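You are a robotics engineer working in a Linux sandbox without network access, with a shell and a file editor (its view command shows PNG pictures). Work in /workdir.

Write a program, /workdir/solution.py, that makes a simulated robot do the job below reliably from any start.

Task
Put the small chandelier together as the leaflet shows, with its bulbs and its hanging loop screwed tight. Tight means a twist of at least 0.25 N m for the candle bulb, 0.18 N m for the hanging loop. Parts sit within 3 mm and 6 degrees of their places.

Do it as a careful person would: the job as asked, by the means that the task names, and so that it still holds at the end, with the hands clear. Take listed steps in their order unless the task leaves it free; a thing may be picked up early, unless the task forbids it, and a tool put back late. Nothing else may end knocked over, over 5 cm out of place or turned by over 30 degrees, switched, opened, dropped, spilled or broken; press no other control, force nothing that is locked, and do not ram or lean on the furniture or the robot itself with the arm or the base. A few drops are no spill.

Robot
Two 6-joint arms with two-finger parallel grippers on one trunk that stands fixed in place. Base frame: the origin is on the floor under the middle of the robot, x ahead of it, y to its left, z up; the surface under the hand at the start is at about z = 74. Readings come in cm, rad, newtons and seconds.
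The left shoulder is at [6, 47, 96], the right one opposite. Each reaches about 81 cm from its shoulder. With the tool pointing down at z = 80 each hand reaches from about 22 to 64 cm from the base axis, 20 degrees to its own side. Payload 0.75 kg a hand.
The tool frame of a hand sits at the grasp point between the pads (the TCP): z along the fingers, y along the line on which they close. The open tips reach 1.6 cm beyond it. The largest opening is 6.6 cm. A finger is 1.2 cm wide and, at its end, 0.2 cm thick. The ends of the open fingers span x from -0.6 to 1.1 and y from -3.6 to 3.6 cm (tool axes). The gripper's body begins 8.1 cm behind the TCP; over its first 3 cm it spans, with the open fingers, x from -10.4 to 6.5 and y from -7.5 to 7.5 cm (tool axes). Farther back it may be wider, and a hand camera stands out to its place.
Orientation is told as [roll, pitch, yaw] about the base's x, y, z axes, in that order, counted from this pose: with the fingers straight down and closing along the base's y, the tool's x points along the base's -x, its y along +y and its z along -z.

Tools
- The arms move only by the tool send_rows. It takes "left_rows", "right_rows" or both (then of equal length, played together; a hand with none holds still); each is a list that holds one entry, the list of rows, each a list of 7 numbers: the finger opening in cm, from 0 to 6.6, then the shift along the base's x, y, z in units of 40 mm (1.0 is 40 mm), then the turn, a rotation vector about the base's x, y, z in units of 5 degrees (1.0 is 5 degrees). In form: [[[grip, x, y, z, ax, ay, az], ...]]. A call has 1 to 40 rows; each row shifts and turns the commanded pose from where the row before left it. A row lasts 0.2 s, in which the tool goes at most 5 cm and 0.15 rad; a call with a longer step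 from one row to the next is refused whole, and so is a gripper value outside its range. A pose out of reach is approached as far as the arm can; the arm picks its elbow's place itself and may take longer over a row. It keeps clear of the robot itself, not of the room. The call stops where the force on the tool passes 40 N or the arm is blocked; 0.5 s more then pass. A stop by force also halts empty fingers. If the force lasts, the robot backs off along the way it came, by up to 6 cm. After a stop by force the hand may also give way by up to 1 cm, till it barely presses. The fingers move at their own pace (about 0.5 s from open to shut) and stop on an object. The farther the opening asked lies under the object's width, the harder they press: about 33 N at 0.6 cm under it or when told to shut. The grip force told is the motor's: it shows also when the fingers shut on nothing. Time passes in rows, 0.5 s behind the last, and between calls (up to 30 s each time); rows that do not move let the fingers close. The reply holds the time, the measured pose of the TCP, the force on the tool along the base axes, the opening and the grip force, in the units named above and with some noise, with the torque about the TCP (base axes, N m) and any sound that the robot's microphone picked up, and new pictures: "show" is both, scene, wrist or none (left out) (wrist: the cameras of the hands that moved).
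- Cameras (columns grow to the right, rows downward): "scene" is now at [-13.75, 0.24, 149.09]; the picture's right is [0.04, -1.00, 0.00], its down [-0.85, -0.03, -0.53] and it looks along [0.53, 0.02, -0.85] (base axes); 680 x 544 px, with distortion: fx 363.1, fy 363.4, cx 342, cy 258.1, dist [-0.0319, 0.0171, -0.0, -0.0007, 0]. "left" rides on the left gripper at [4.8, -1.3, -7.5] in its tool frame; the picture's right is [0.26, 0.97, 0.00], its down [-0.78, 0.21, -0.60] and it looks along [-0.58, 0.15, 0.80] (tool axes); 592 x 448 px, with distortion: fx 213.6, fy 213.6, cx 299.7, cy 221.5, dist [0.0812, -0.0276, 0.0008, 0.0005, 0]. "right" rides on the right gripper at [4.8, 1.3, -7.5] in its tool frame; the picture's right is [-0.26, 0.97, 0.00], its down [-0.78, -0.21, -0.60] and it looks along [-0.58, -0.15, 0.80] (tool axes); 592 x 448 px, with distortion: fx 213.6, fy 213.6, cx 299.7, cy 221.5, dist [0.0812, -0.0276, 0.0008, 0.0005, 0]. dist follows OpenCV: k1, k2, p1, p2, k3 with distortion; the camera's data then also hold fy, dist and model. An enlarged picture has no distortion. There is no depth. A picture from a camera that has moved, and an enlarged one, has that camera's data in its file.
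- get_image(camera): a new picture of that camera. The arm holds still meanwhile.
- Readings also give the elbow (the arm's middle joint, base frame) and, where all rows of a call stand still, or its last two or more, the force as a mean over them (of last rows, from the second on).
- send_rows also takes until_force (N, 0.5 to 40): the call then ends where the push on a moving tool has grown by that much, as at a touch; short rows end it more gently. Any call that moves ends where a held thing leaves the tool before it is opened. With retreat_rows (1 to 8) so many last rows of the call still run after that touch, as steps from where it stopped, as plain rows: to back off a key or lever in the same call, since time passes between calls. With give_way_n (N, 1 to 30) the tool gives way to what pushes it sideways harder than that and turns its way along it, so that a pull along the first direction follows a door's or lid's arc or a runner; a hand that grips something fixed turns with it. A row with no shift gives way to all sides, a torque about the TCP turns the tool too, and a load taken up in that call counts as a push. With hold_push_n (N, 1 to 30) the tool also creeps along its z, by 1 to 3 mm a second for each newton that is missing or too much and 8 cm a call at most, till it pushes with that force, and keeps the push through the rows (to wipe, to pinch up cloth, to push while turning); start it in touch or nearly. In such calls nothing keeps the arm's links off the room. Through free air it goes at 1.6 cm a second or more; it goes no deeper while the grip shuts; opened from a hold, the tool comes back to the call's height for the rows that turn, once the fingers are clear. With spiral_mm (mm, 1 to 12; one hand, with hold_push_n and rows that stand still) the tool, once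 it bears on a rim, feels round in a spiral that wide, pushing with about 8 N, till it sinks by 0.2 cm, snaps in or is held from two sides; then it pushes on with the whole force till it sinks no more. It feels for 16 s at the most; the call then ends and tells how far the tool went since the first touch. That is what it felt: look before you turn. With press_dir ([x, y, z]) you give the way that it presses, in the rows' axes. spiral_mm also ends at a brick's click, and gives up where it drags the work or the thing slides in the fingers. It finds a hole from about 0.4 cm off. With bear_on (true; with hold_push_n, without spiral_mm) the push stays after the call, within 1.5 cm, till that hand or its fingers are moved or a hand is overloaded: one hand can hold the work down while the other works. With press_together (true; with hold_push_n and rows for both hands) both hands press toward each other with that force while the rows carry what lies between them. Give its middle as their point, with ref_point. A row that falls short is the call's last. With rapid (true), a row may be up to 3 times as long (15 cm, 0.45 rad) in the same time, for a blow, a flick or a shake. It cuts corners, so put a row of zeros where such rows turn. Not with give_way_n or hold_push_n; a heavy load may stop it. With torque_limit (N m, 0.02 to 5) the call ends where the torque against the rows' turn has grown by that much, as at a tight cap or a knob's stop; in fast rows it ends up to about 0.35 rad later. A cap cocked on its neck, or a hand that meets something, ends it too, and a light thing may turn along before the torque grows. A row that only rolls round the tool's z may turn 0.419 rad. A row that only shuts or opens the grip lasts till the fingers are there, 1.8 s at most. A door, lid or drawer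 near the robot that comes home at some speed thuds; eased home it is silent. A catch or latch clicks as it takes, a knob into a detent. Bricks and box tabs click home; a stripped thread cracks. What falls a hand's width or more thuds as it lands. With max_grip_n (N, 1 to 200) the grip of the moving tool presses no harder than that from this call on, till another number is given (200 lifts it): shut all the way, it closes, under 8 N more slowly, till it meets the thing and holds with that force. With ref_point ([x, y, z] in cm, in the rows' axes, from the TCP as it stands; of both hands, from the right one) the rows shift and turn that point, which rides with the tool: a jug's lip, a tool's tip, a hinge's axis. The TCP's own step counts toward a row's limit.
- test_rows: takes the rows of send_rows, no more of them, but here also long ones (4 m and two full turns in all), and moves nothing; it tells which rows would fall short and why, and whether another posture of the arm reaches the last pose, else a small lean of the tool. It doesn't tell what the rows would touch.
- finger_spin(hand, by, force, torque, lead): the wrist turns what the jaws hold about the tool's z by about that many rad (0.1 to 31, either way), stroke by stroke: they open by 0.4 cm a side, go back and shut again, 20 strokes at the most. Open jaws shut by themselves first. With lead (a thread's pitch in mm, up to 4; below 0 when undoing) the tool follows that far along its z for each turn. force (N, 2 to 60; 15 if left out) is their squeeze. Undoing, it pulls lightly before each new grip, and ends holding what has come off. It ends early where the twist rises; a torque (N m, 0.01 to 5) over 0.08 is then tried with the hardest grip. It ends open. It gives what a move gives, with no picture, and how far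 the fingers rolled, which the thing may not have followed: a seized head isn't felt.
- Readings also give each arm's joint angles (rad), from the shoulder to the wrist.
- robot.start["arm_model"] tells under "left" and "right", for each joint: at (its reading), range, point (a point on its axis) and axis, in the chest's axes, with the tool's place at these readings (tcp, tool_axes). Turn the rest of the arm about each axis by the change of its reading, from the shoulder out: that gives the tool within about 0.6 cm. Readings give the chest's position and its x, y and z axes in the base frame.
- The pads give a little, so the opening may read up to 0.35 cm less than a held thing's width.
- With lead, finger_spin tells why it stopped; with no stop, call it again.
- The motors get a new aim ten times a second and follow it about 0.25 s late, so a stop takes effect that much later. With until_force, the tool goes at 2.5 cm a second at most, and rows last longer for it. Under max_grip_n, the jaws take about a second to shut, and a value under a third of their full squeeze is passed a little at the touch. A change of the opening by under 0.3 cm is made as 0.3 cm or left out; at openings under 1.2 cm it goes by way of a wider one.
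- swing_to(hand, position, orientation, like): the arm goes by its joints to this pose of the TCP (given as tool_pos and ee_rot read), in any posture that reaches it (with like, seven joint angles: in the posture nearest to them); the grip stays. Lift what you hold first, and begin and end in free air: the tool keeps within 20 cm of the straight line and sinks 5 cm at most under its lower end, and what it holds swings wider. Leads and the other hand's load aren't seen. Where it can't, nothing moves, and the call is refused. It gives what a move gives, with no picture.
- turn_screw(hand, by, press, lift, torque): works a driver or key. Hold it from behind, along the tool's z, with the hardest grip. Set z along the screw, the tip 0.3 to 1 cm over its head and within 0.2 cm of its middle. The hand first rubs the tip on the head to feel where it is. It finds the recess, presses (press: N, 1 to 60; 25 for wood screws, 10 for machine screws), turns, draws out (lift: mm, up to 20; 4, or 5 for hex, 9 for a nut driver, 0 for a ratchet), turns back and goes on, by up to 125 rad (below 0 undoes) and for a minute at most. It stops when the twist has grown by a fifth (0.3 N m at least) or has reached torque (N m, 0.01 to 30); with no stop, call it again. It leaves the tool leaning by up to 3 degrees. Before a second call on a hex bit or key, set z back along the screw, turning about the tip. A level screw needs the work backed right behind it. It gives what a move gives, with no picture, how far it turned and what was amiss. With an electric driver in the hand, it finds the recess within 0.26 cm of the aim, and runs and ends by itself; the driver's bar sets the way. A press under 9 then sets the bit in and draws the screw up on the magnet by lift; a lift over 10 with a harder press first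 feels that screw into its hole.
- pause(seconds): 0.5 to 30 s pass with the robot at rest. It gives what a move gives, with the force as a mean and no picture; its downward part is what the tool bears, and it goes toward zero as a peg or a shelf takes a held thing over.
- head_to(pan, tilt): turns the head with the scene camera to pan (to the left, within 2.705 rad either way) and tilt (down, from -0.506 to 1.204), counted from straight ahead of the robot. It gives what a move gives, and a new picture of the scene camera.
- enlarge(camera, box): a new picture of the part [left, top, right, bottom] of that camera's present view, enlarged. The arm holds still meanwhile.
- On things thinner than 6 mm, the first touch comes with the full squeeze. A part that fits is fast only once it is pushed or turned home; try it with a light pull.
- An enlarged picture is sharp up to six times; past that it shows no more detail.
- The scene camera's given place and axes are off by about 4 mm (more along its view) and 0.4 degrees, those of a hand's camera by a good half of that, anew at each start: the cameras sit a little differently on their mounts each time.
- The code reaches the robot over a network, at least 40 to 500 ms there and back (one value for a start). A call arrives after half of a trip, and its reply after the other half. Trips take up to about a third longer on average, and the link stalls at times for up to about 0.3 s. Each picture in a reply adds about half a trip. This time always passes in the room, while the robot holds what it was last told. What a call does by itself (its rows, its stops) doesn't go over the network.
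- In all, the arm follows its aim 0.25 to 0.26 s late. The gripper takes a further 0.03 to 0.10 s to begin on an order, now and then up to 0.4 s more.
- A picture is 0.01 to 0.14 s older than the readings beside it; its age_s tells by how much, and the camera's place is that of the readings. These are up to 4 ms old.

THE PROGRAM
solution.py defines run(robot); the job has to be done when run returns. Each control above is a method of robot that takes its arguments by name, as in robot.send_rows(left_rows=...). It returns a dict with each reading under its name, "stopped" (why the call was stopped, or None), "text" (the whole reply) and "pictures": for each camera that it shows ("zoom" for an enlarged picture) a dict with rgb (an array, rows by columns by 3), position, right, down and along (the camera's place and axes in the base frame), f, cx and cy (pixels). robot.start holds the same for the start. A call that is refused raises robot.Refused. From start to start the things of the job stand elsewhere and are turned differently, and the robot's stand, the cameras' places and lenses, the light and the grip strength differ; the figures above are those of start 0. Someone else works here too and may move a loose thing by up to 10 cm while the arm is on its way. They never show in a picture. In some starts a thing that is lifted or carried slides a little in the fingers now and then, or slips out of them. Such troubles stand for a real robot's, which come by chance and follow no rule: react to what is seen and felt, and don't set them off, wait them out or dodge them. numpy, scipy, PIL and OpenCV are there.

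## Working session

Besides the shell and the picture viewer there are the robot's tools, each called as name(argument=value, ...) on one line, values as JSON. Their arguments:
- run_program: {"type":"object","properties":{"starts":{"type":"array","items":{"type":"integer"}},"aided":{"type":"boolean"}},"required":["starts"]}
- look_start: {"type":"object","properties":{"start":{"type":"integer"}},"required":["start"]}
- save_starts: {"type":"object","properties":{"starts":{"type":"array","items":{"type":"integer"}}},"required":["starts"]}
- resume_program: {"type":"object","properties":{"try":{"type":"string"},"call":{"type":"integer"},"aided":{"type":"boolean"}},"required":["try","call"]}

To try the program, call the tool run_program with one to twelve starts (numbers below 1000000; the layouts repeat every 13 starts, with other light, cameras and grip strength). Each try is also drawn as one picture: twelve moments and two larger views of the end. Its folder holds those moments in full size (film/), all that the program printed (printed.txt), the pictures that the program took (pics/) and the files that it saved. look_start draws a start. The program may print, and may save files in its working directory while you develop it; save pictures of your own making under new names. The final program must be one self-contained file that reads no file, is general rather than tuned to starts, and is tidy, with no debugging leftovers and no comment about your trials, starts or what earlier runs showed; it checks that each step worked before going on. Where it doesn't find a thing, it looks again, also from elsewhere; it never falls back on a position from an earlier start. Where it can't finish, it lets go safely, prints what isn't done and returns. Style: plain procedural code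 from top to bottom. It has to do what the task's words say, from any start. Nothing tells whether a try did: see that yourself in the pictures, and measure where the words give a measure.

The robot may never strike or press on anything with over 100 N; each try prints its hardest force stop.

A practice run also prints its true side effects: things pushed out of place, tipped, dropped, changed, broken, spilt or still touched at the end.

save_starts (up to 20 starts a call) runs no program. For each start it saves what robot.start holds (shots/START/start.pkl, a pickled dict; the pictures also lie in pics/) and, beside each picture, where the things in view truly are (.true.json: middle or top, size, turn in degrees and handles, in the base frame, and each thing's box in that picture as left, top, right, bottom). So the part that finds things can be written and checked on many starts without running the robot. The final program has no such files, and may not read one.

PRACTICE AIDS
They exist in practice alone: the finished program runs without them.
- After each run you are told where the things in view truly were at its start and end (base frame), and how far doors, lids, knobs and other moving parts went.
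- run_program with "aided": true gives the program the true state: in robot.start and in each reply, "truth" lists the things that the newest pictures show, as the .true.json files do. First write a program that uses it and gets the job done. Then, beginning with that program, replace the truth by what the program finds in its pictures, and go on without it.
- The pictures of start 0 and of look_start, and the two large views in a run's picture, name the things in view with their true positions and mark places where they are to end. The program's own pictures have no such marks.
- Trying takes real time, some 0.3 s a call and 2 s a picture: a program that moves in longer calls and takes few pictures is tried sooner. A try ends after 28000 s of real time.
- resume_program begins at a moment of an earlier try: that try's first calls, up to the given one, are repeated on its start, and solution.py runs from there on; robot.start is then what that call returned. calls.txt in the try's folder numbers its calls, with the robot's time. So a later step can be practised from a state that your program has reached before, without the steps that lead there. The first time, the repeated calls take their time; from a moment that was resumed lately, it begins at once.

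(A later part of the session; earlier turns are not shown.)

```bash
cd /workdir && ls -R runs/003_start0; cat runs/003_start0/calls.txt; head -30 runs/003_start0/printed.txt
```

```text
runs/003_start0:
calls.txt
film
film.png
pics
printed.txt
solution.py

runs/003_start0/film:
00_0s.png
01_0s.png
02_0s.png
03_5s.png
04_5s.png
05_5s.png
06_5s.png
07_5s.png
08_5s.png
09_8s.png
10_8s.png
11_8s.png

runs/003_start0/pics:
000_left.json
000_left.png
000_right.json
000_right.png
000_scene.json
000_scene.png
003_scene.json
003_scene.png
004_zoom.json
004_zoom.png
005_zoom.json
005_zoom.png
006_zoom.json
006_zoom.png
007_zoom.json
007_zoom.png
008_zoom.json
008_zoom.png
009_zoom.json
009_zoom.png
010_zoom.json
010_zoom.png
011_zoom.json
011_zoom.png
012_zoom.json
012_zoom.png
013_zoom.json
013_zoom.png
1 1.9 s swing_to
2 3.8 s swing_to
3 5.1 s head_to
4 5.3 s enlarge
5 5.5 s enlarge
6 5.8 s enlarge
7 6.0 s enlarge
8 6.3 s enlarge
9 6.6 s enlarge
10 6.8 s enlarge
11 7.1 s enlarge
12 7.3 s enlarge
13 7.6 s enlarge
time_s: 5.1
left_tool_pos: [30.11, 54.97, 104.58]
left_ee_rot: [-0.003, 0.019, 0.0]
left_ft_force: [8.4, 2.0, 3.3]
left_wrist_torque: [-0.13, 0.17, 0.04]
left_grip_width: 6.6
left_grip_force: 0.0
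left_joint angles: [-0.318, -0.332, 0.0, 1.962, -0.002, 1.532, -0.318]
left_elbow: [2.1, 45.7, 126.29]
right_tool_pos: [30.18, -47.9, 104.63]
right_ee_rot: [0.0, 0.011, 0.004]
right_ft_force: [7.1, 0.0, 2.1]
right_wrist_torque: [0.07, -0.3, -0.02]
right_grip_width: 6.6
right_grip_force: 0.1
right_joint angles: [-0.037, -0.379, 0.0, 1.998, 0.0, 1.534, -0.04]
right_elbow: [0.5, -46.8, 126.1]
chest position: [-0.01, 0.0, 96.01]
chest axes: [[1.0, 0.0, 0.0], [0.0, 1.0, 0.0], [0.0, 0.0, 1.0]]
head pan, tilt: [0.002, 0.801]
3.60 times; it has an f, cx and cy of its own {'position': array([-1.255e+01,  1.000e-02,  1.507e+02]), 'right': array([ 0.0011, -1.    ,  0.    ]), 'down': array([-0.7175, -0.0008, -0.6966]), 'along': array([ 0.6966,  0.0008, -0.7175]), 'f': 1307.2, 'cx': 37.7, 'cy': 538.4, 'age_s': 0.015, 'rgb': (545, 680, 3)}
7.20 times; it has an f, cx and cy of its own {'position': array([-1.255e+01,  1.000e-02,  1.507e+02]), 'right': array([ 0.0011, -1.    ,  0.    ]), 'down': array([-0.7175, -0.0008, -0.6966]), 'along': array([ 0.6966,  0.0008, -0.7175]), 'f': 2612.8, 'cx': -44.0, 'cy': 999.4, 'age_s': 0.032, 'rgb': (545, 680, 3)}
7.16 times; it has an f, cx and cy of its own {'position': array([-1.255e+01,  1.000e-02,  1.507e+02]), 'right': array([ 0.0011, -1.    ,  0.    ]), 'down': array([-0.7175, -0.0008, -0.6966]), 'along': array([ 0.6966,  0.0008, -0.7175]), 'f': 2598.0, 'cx': -547.6, 'cy': 997.4, 'age_s': 0.016, 'rgb': (545, 680, 3)}
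7.25 times; it has an f, cx and cy of its own {'position': array([-1.255e+01,  1.000e-02,  1.507e+02]), 'right': array([ 0.0011, -1.    ,  0.    ]), 'down': array([-0.7175, -0.0008, -0.6966]), 'along': array([ 0.6966,  0.0008, -0.7175]), 'f': 2630.8, 'cx': -45.6, 'cy': 567.6, 'age_s': 0.023, 'rgb': (545, 680, 3)}
7.21 times; it has an f, cx and cy of its own {'position': array([-1.255e+01,  1.000e-02,  1.507e+02]), 'right': array([ 0.0011, -1.    ,  0.    ]), 'down': array([-0.7175, -0.0008, -0.6966]), 'along': array([ 0.6966,  0.0008, -0.7175]), 'f': 2618.8, 'cx': -552.8, 'cy': 567.6, 'age_s': 0.04, 'rgb': (545, 680, 3)}
5.45 times; it has an f, cx and cy of its own {'position': array([-1.255e+01,  1.000e-02,  1.507e+02]), 'right': array([ 0.0011, -1.    ,  0.    ]), 'down': array([-0.7175, -0.0008, -0.6966]), 'along': array([ 0.6966,  0.0008, -0.7175]), 'f': 1977.1, 'cx': 459.9, 'cy': 207.6, 'age_s': 0.04, 'rgb': (545, 680, 3)}
6.03 times; it has an f, cx and cy of its own {'position': array([-1.255e+01,  1.000e-02,  1.507e+02]), 'right': array([ 0.0011, -1.    ,  0.    ]), 'down': array([-0.7175, -0.0008, -0.6966]), 'along': array([ 0.6966,  0.0008, -0.7175]), 'f': 2189.8, 'cx': -193.7, 'cy': 48.7, 'age_s': 0.047, 'rgb': (545, 680, 3)}
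4.52 times; it has an f, cx and cy of its own {'position': array([-1.255e+01,  1.000e-02,  1.507e+02]), 'right': array([ 0.0011, -1.    ,  0.    ]), 'down': array([-0.7175, -0.0008, -0.6966]), 'along': array([ 0.6966,  0.0008, -0.7175]), 'f': 1640.0, 'cx': 893.8, 'cy': 309.5, 'age_s': 0.018, 'rgb': (545, 680, 3)}
5.63 times; it has an f, cx and cy of its own {'position': array([-1.255e+01,  1.000e-02,  1.507e+02]), 'right': array([ 0.0011, -1.    ,  0.    ]), 'down': array([-0.7175, -0.0008, -0.6966]), 'along': array([ 0.6966,  0.0008, -0.7175]), 'f': 2043.7, 'cx': 691.0, 'cy': -275.4, 'age_s': 0.035, 'rgb': (545, 680, 3)}
4.21 times; it has an f, cx and cy of its own {'position': array([-1.255e+01,  1.000e-02,  1.507e+02]), 'right': array([ 0.0011, -1.    ,  0.    ]), 'down': array([-0.7175, -0.0008, -0.6966]), 'along': array([ 0.6966,  0.0008, -0.7175]), 'f': 1530.1, 'cx': 92.8, 'cy': -159.6, 'age_s': 0.018, 'rgb': (545, 680, 3)}
```

View /workdir/runs/003_start0/film.png

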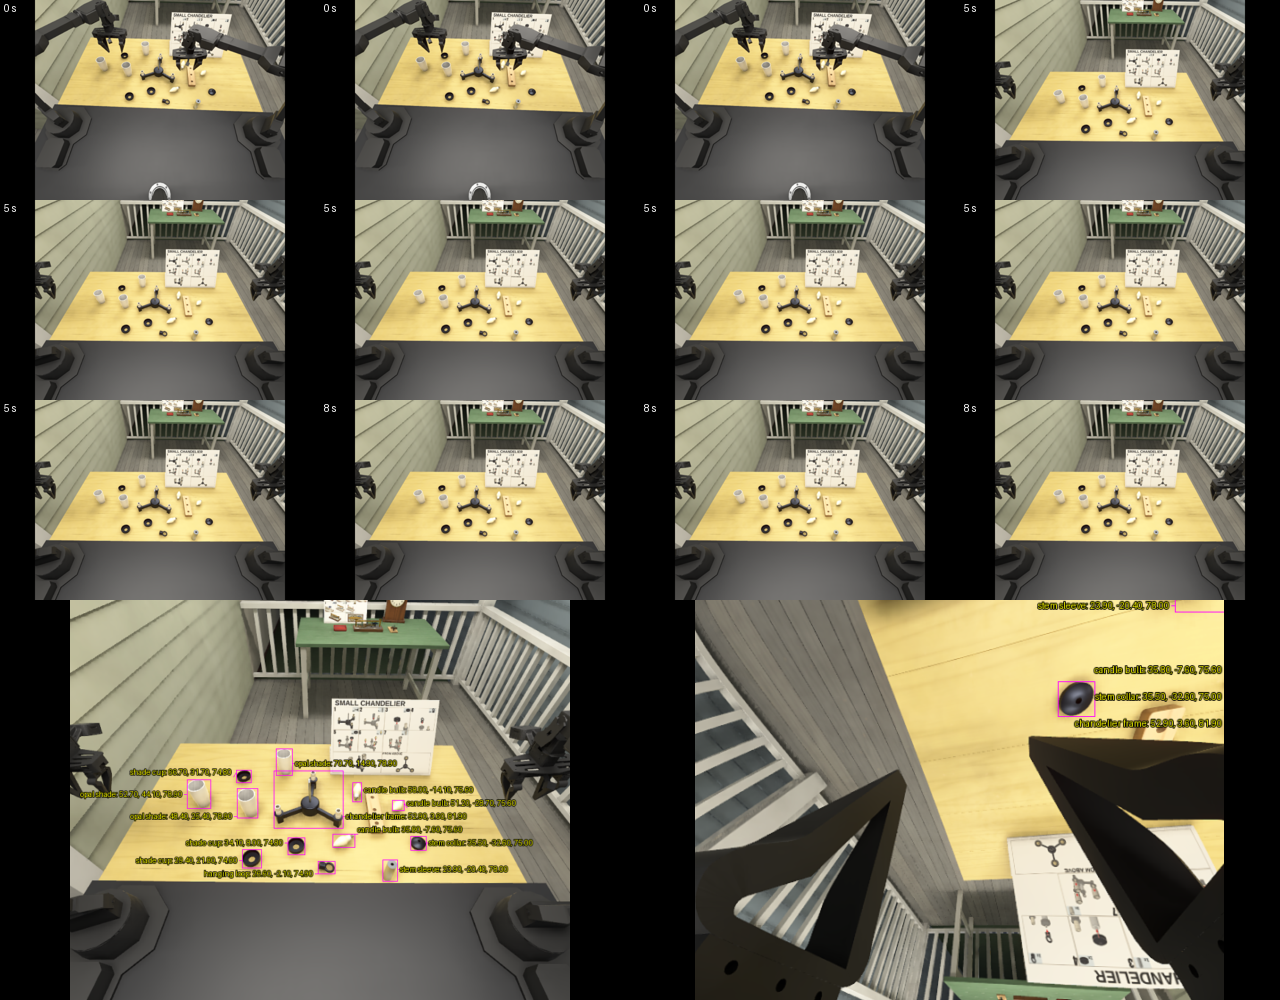

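```bash
cd /workdir && mkdir -p tools tmp && cat > tools/mont.py <<'E'
import sys
from PIL import Image, ImageDraw
out=sys.argv[1]; cols=int(sys.argv[2]); sc=float(sys.argv[3]); fs=sys.argv[4:]
ims=[Image.open(f).convert('RGB') for f in fs]
ims=[i.resize((int(i.width*sc),int(i.height*sc)),Image.LANCZOS) for i in ims]
w=max(i.width for i in ims);h=max(i.height for i in ims)
M=Image.new('RGB',(w*cols,h*((len(ims)+cols-1)//cols)))
for k,i in enumerate(ims):
    ImageDraw.Draw(i).text((3,3),fs[k].split('/')[-1],fill=(255,0,0))
    M.paste(i,(k%cols*w,k//cols*h))
M.save(out)
E
cd runs/003_start0/pics; python3 /workdir/tools/mont.py /workdir/tmp/a.png 2 1 005_zoom.png 006_zoom.png 007_zoom.png 008_zoom.png;python3 /workdir/tools/mont.py /workdir/tmp/b.png 3 1 004_zoom.png 009_zoom.png 01?_zoom.png
```

```text
(no output)
```

View /workdir/tmp/a.png

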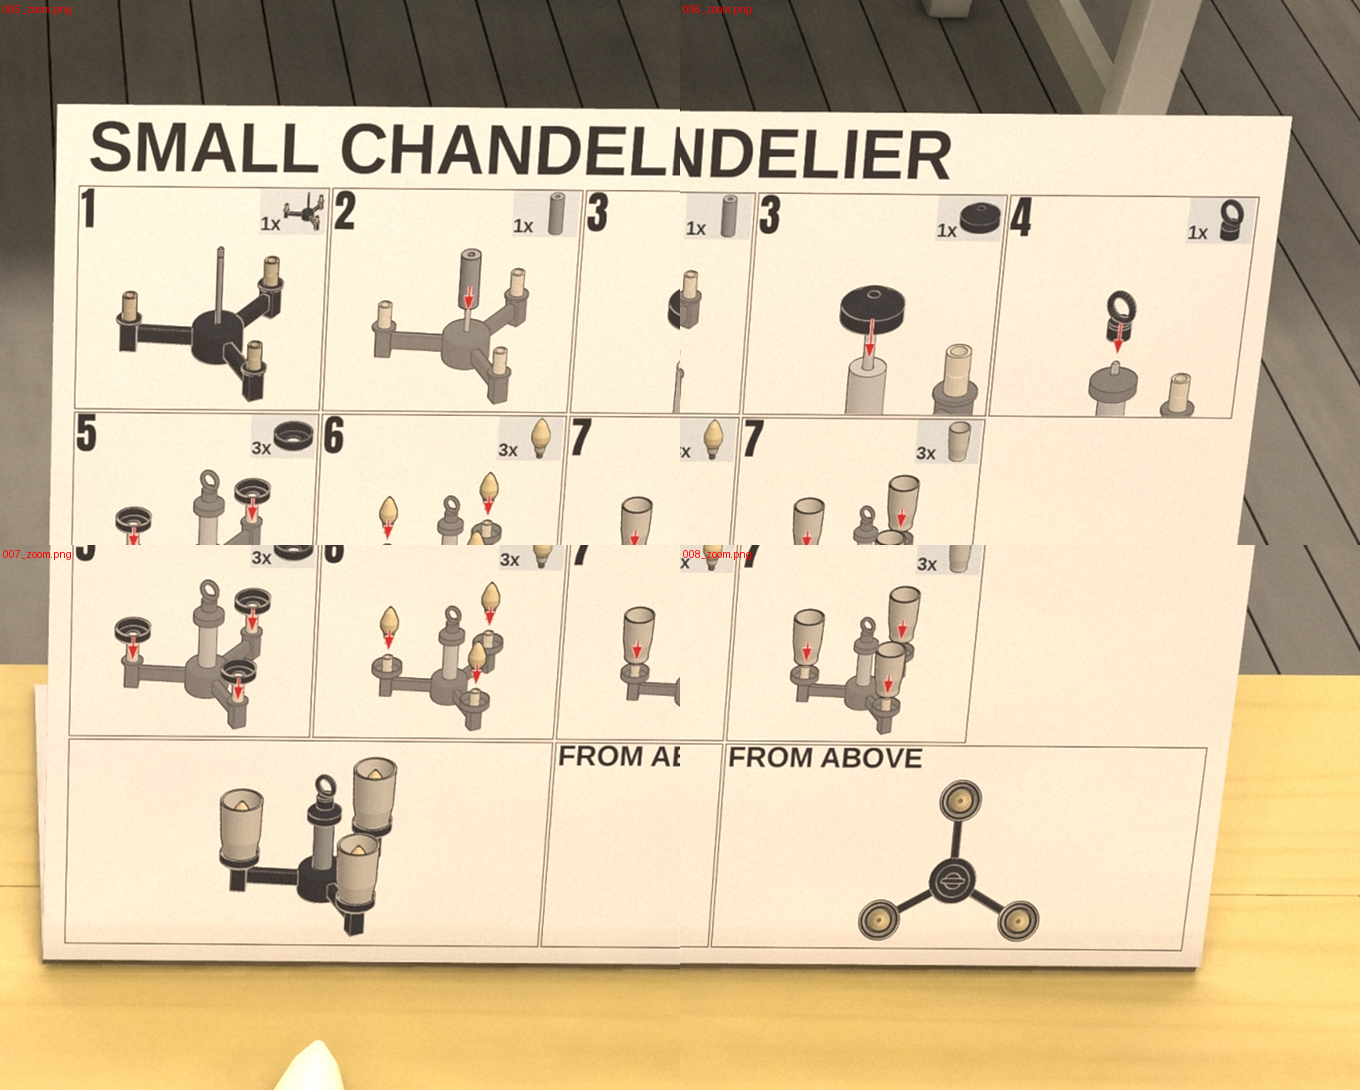

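View /workdir/tmp/b.png

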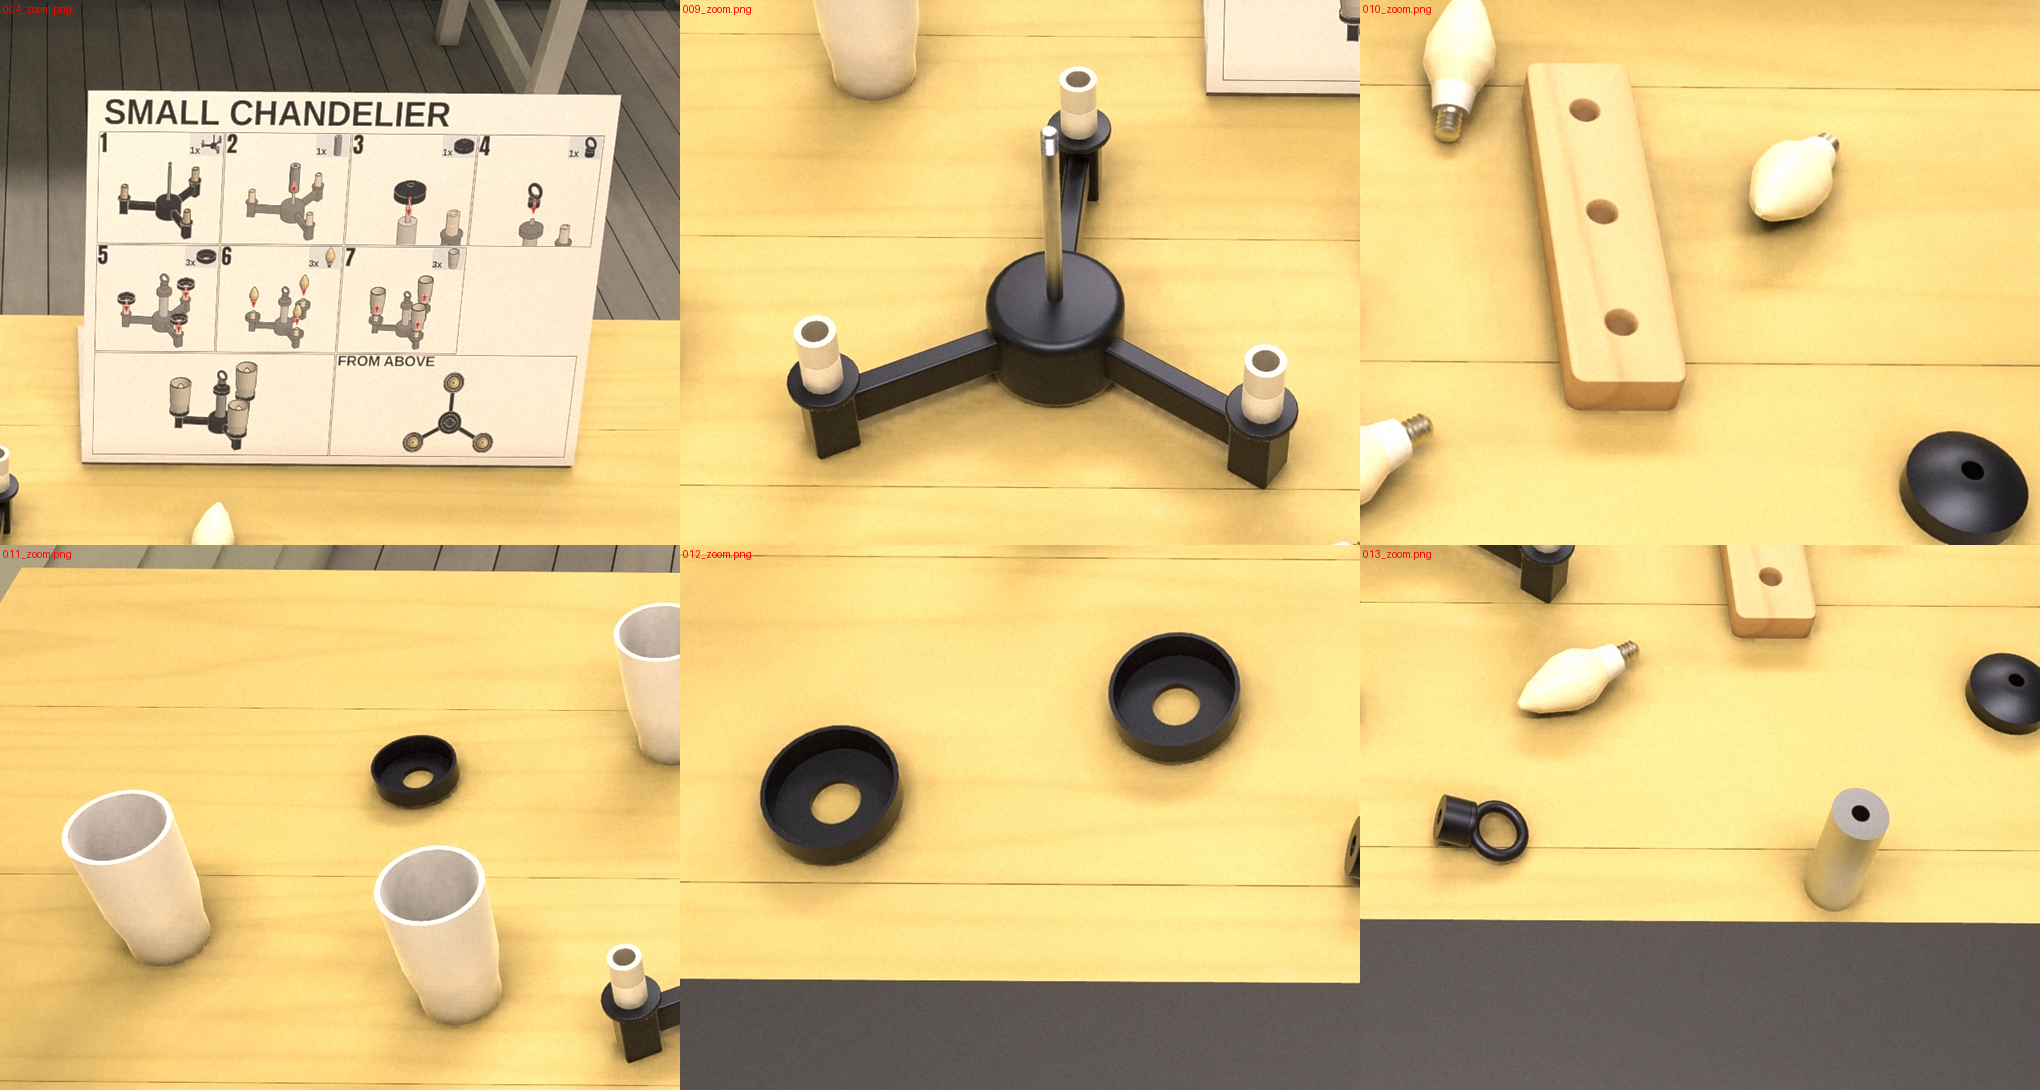

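View /workdir/m1.png

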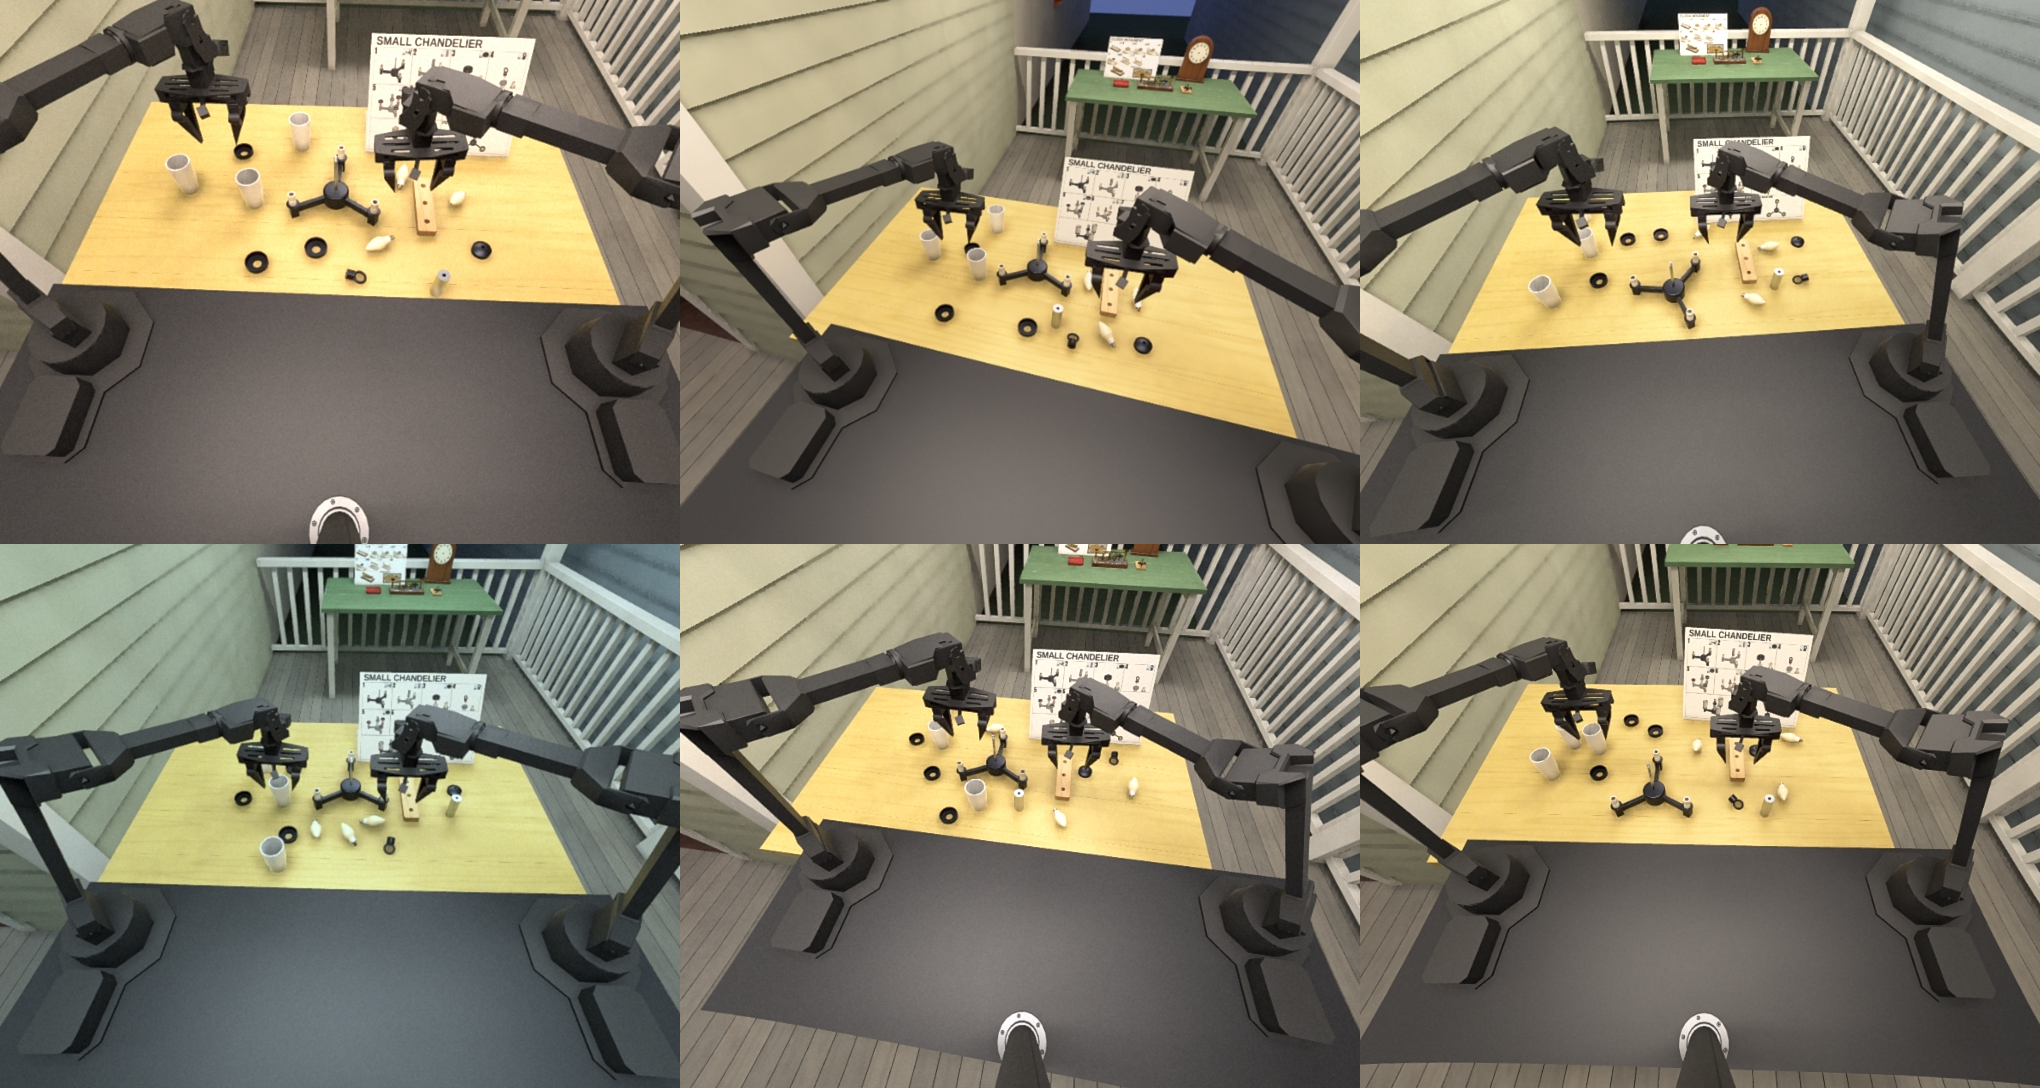

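View /workdir/m2.png

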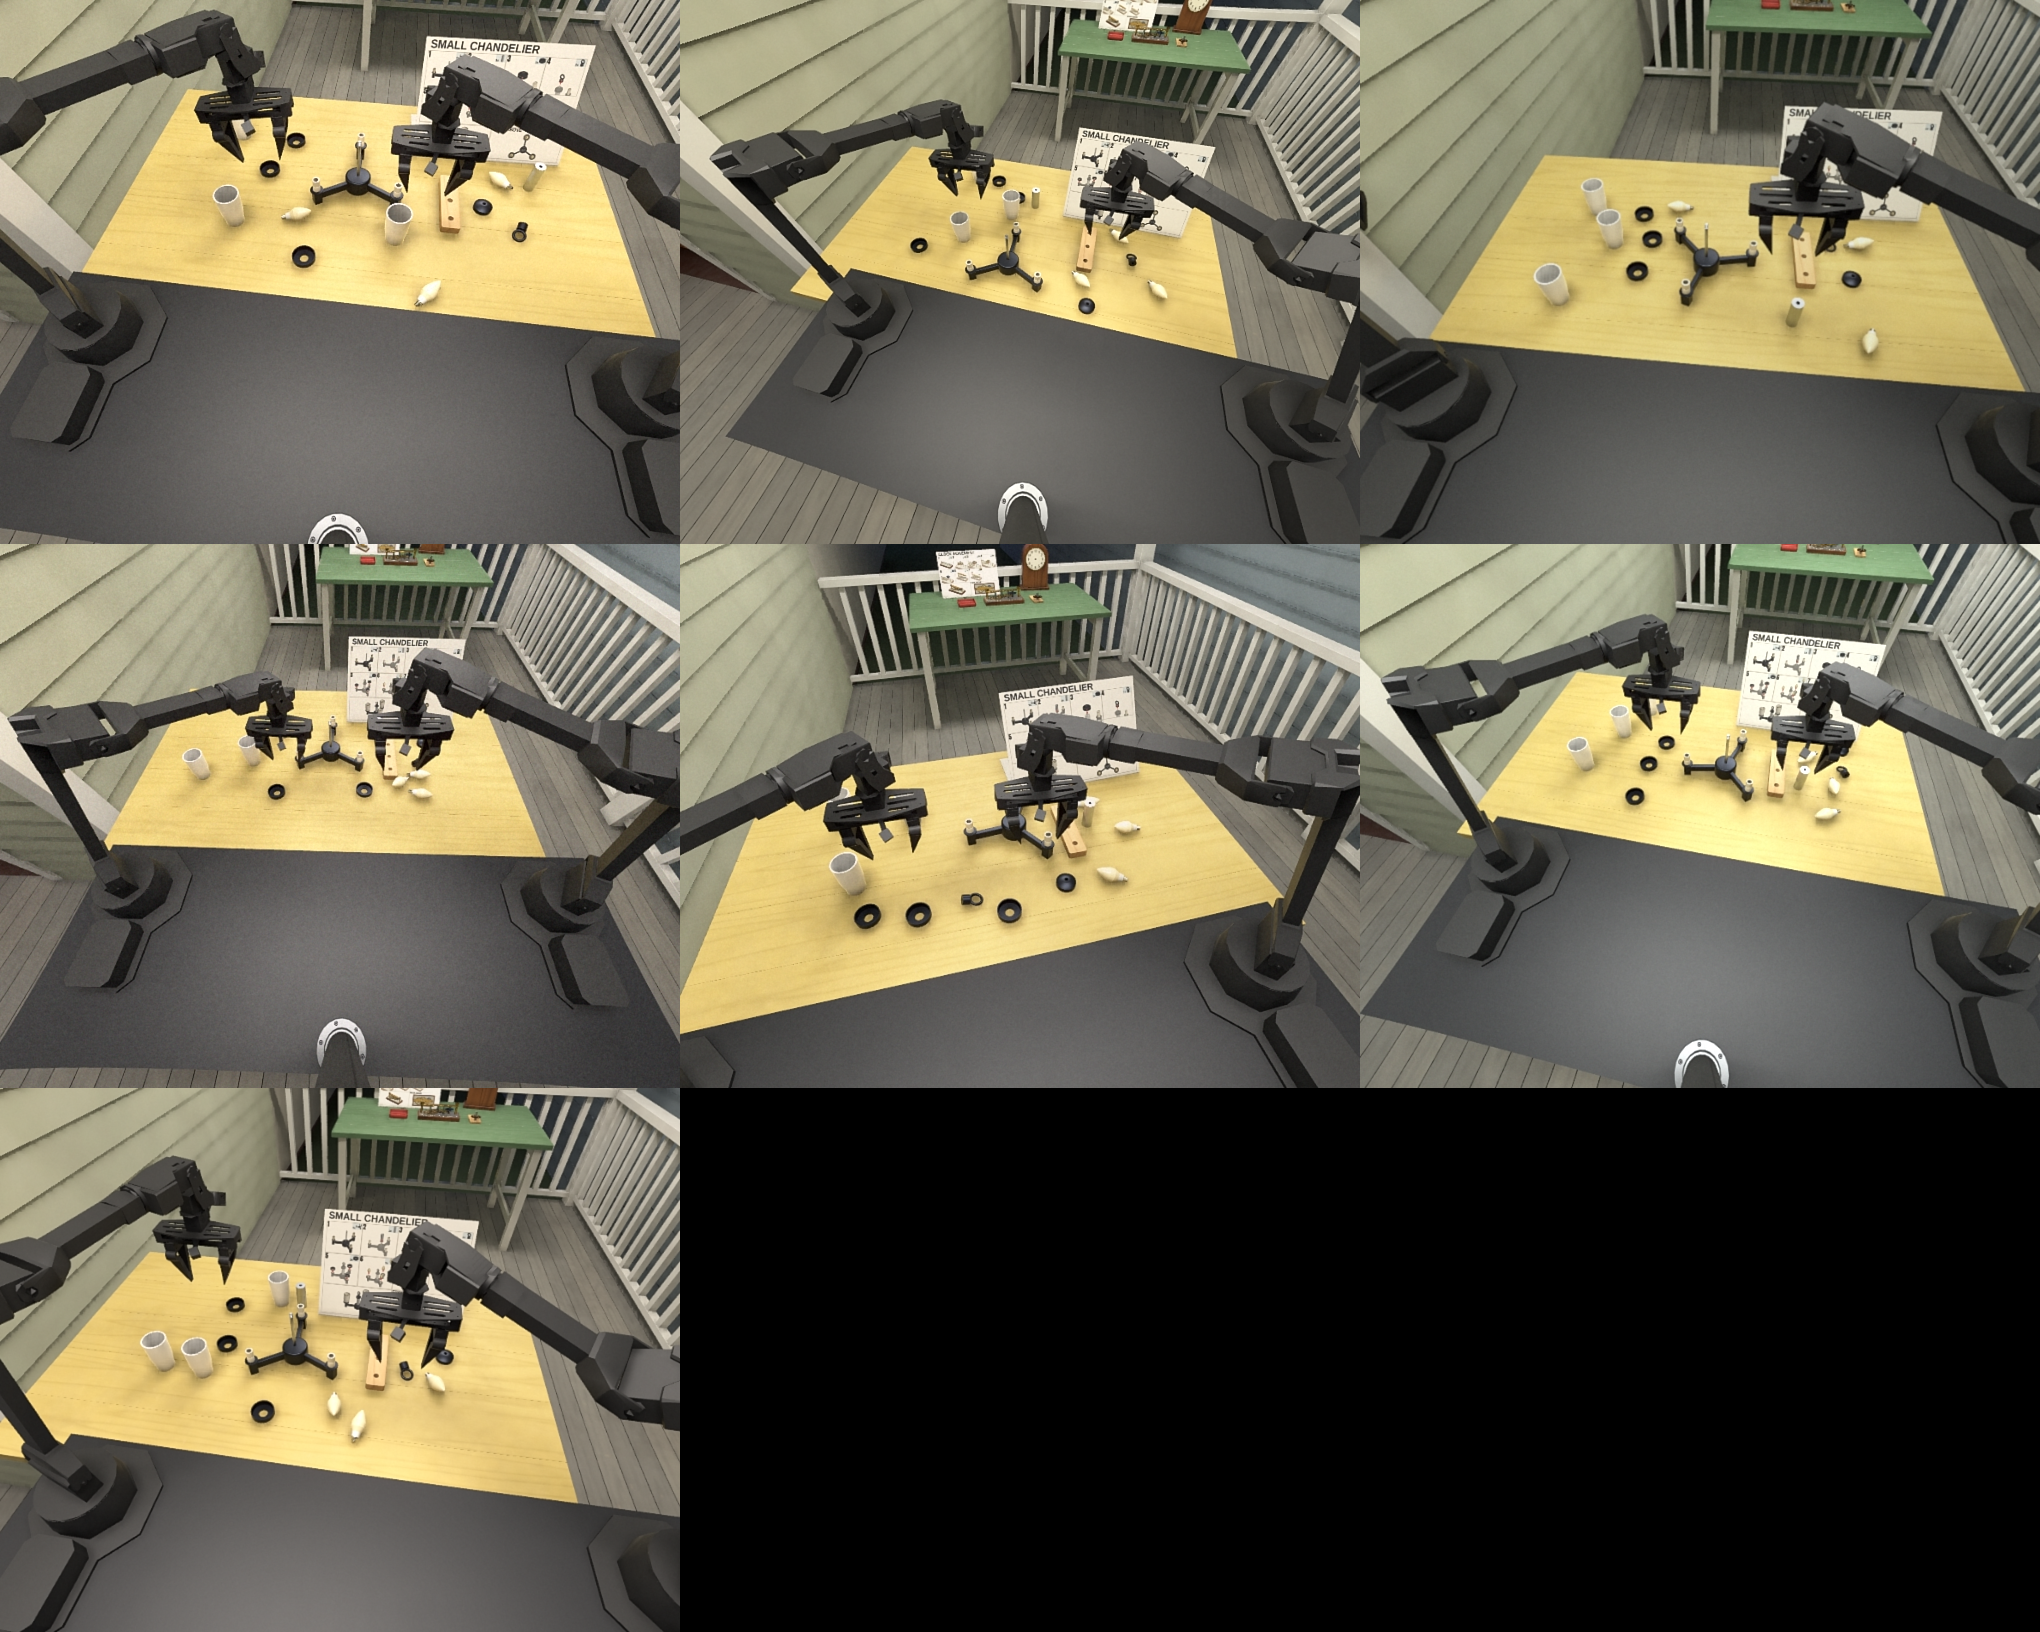

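```bash
cd /workdir && mv m1.png m2.png tmp/ && cat > solution.py <<'E'
import numpy as np, pickle, time, os
from scipy.spatial.transform import Rotation as Rot
LOG=[]
def run(robot):
    print(os.getcwd(), os.cpu_count())
    def call(name,**k):
        t=time.time()
        r=getattr(robot,name)(**k)
        LOG.append((name,k,{a:b for a,b in r.items() if a!='pictures'}))
        print(name, round(time.time()-t,2), r['time_s'], r['right_tool_pos'], r['right_ee_rot'], r['right_ft_force'], r['right_wrist_torque'], r['right_joint angles'], r['stopped'])
        return r
    r=call('swing_to',hand='right',position=[45,-10,100],orientation=[0,0,0])
    print(r['text']); print(r.keys())
    def mv(d,n=1):
        print('  d',d,n,end=' ')
        return call('send_rows',right_rows=[[[6.6]+[x/4/n for x in d]+[0,0,0]]*n])
    for i in range(3): r=mv([0,0,0])
    print(r['text'])
    for ax in range(3):
        for s in (1,-1):
            for i in range(10):
                d=[0,0,0]; d[ax]=0.1*s
                mv(d)
    for ax in range(3):
        for s in (1,-1,-1,1):
            d=[0,0,0]; d[ax]=3*s
            mv(d,3)
    call('pause',seconds=3)
    r=robot.test_rows(right_rows=[[[6.6,1,0,0,0,0,0],[6.6,15,0,0,0,0,0]]]); print(r)
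    pickle.dump(LOG,open('log.pkl','wb'))
E
```

```text
(no output)
```

run_program(starts=[0], aided=true)

```text
start 0: the program ran to its end; ended at 77 s after 78 calls; force stops 0; side effects: none; picture: runs/004_start0/film.png
truly, at the start (base frame, cm): chandelier frame middle [52.9, 3.6, 81.9], turned -94.0 degrees; shade cup middle [29.4, 21.8, 74.8], turned -3.0 degrees; opal shade middle [70.7, 14.9, 78.9], turned 119.0 degrees; shade cup middle [34.1, 8.0, 74.8], turned -136.0 degrees; opal shade middle [48.4, 25.4, 78.9], turned 138.0 degrees; shade cup middle [66.7, 31.7, 74.8], turned 109.0 degrees; opal shade middle [52.7, 44.1, 78.9], turned 80.0 degrees; stem sleeve middle [23.9, -20.4, 78.0], turned -145.0 degrees; stem collar middle [35.5, -32.6, 75.0], turned -40.0 degrees; candle bulb middle [58.0, -14.1, 75.6], turned -162.0 degrees; candle bulb middle [35.8, -7.6, 75.6], turned -158.0 degrees; candle bulb middle [51.2, -28.7, 75.6], turned -69.0 degrees; hanging loop middle [26.6, -2.1, 74.9], turned -6.0 degrees; bulb block middle [48.5, -19.5, 75.1], turned 0.0 degrees
truly, at the end (base frame, cm): chandelier frame middle [52.9, 3.6, 81.9], turned -94.0 degrees; shade cup middle [29.4, 21.8, 74.8], turned -3.0 degrees; opal shade middle [70.7, 14.9, 78.9], turned 119.0 degrees; shade cup middle [34.1, 8.0, 74.8], turned -136.0 degrees; opal shade middle [48.4, 25.4, 78.9], turned 138.0 degrees; shade cup middle [66.7, 31.7, 74.8], turned 109.0 degrees; opal shade middle [52.7, 44.1, 78.9], turned 80.0 degrees; stem sleeve middle [23.9, -20.4, 78.0], turned -145.0 degrees; stem collar middle [35.5, -32.6, 75.0], turned -40.0 degrees; candle bulb middle [58.0, -14.1, 75.6], turned -162.0 degrees; candle bulb middle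 [35.8, -7.6, 75.6], turned -158.0 degrees; candle bulb middle [51.2, -28.7, 75.6], turned -69.0 degrees; hanging loop middle [26.6, -2.1, 74.9], turned -6.0 degrees; bulb block middle [48.5, -19.5, 75.1], turned 0.0 degrees; leaflet middle [78.4, -25.0, 87.3], turned -90.0 degrees
.8 [44.61, -10.18, 98.35] [-0.018, 0.023, -0.002] [-6.1, -6.4, -5.2] [0.25, -0.14, 0.02] [0.761, 0.716, 0.0, 0.737, 0.003, 1.719, 0.761] None
{'stopped': None, 'text': 'right hand would fall short: row 1, 2 (row 1: the arm is stretched; short by 1.1 cm and 0.0 rad; no clear posture reaches the last pose from here)', 'right hand would fall short': 'row 1, 2 (row 1: the arm is stretched; short by 1.1 cm and 0.0 rad; no clear posture reaches the last pose from here)', 'truth': [{'name': 'chandelier frame', 'centre': [52.9, 3.6, 81.9], 'size': [23.8, 21.1, 15.8], 'yaw': -94.0, 'tilt': 0, 'foot_top_z': [74.0, 89.8]}, {'name': 'shade cup', 'centre': [29.4, 21.8, 74.8], 'size': [5.6, 5.6, 1.7], 'yaw': -3.0, 'tilt': 0, 'foot_top_z': [74.0, 75.7]}, {'name': 'opal shade', 'centre': [70.7, 14.9, 78.9], 'size': [6.0, 6.0, 9.8], 'yaw': 119.0, 'tilt': 0, 'foot_top_z': [74.0, 83.8]}, {'name': 'shade cup', 'centre': [34.1, 8.0, 74.8], 'size': [5.6, 5.6, 1.7], 'yaw': -136.0, 'tilt': 0, 'foot_top_z': [74.0, 75.7]}, {'name': 'opal shade', 'centre': [48.4, 25.4, 78.9], 'size': [6.0, 6.0, 9.8], 'yaw': 138.0, 'tilt': 0, 'foot_top_z': [74.0, 83.8]}, {'name': 'shade cup', 'centre': [66.7, 31.7, 74.8], 'size': [5.6, 5.6, 1.7], 'yaw': 109.0, 'tilt': 0, 'foot_top_z': [74.0, 75.7]}, {'name': 'opal shade', 'centre': [52.7, 44.1, 78.9], 'size': [6.0, 6.0, 9.8], 'yaw': 80.0, 'tilt': 0, 'foot_top_z': [74.0, 83.8]}, {'name': 'stem sleeve', 'centre': [23.9, -20.4, 78.0], 'size': [2.8, 2.8, 8.0], 'yaw': -145.0, 'tilt': 0, 'foot_top_z':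 [74.0, 82.0]}, {'name': 'stem collar', 'centre': [35.5, -32.6, 75.0], 'size': [4.8, 4.8, 2.0], 'yaw': -40.0, 'tilt': 0, 'foot_top_z': [74.0, 76.0]}, {'name': 'candle bulb', 'centre': [58.0, -14.1, 75.6], 'size': [3.3, 3.3, 8.0], 'yaw': -162.0, 'tilt': 74, 'foot_top_z': [72.7, 78.5]}, {'name': 'candle bulb', 'centre': [35.8, -7.6, 75.6], 'size': [3.3, 3.3, 8.0], 'yaw': -158.0, 'tilt': 91, 'foot_top_z': [73.7, 77.6]}, {'name': 'candle bulb', 'centre': [51.2, -28.7, 75.6], 'size': [3.3, 3.3, 8.0], 'yaw': -69.0, 'tilt': 74, 'foot_top_z': [72.7, 78.5]}, {'name': 'hanging loop', 'centre': [26.6, -2.1, 74.9], 'size': [3.7, 2.4, 5.2], 'yaw': -6.0, 'tilt': 106, 'foot_top_z': [73.1, 76.8]}, {'name': 'bulb block', 'centre': [48.5, -19.5, 75.1], 'size': [18.0, 4.8, 2.2], 'yaw': 0.0, 'tilt': 0, 'foot_top_z': [74.0, 76.2]}, {'name': 'leaflet', 'centre': [78.4, -25.0, 87.3], 'size': [42.0, 19.3, 26.5], 'yaw': -90.0, 'tilt': 0, 'foot_top_z': [74.0, 100.5]}], 'pictures': {}}
```

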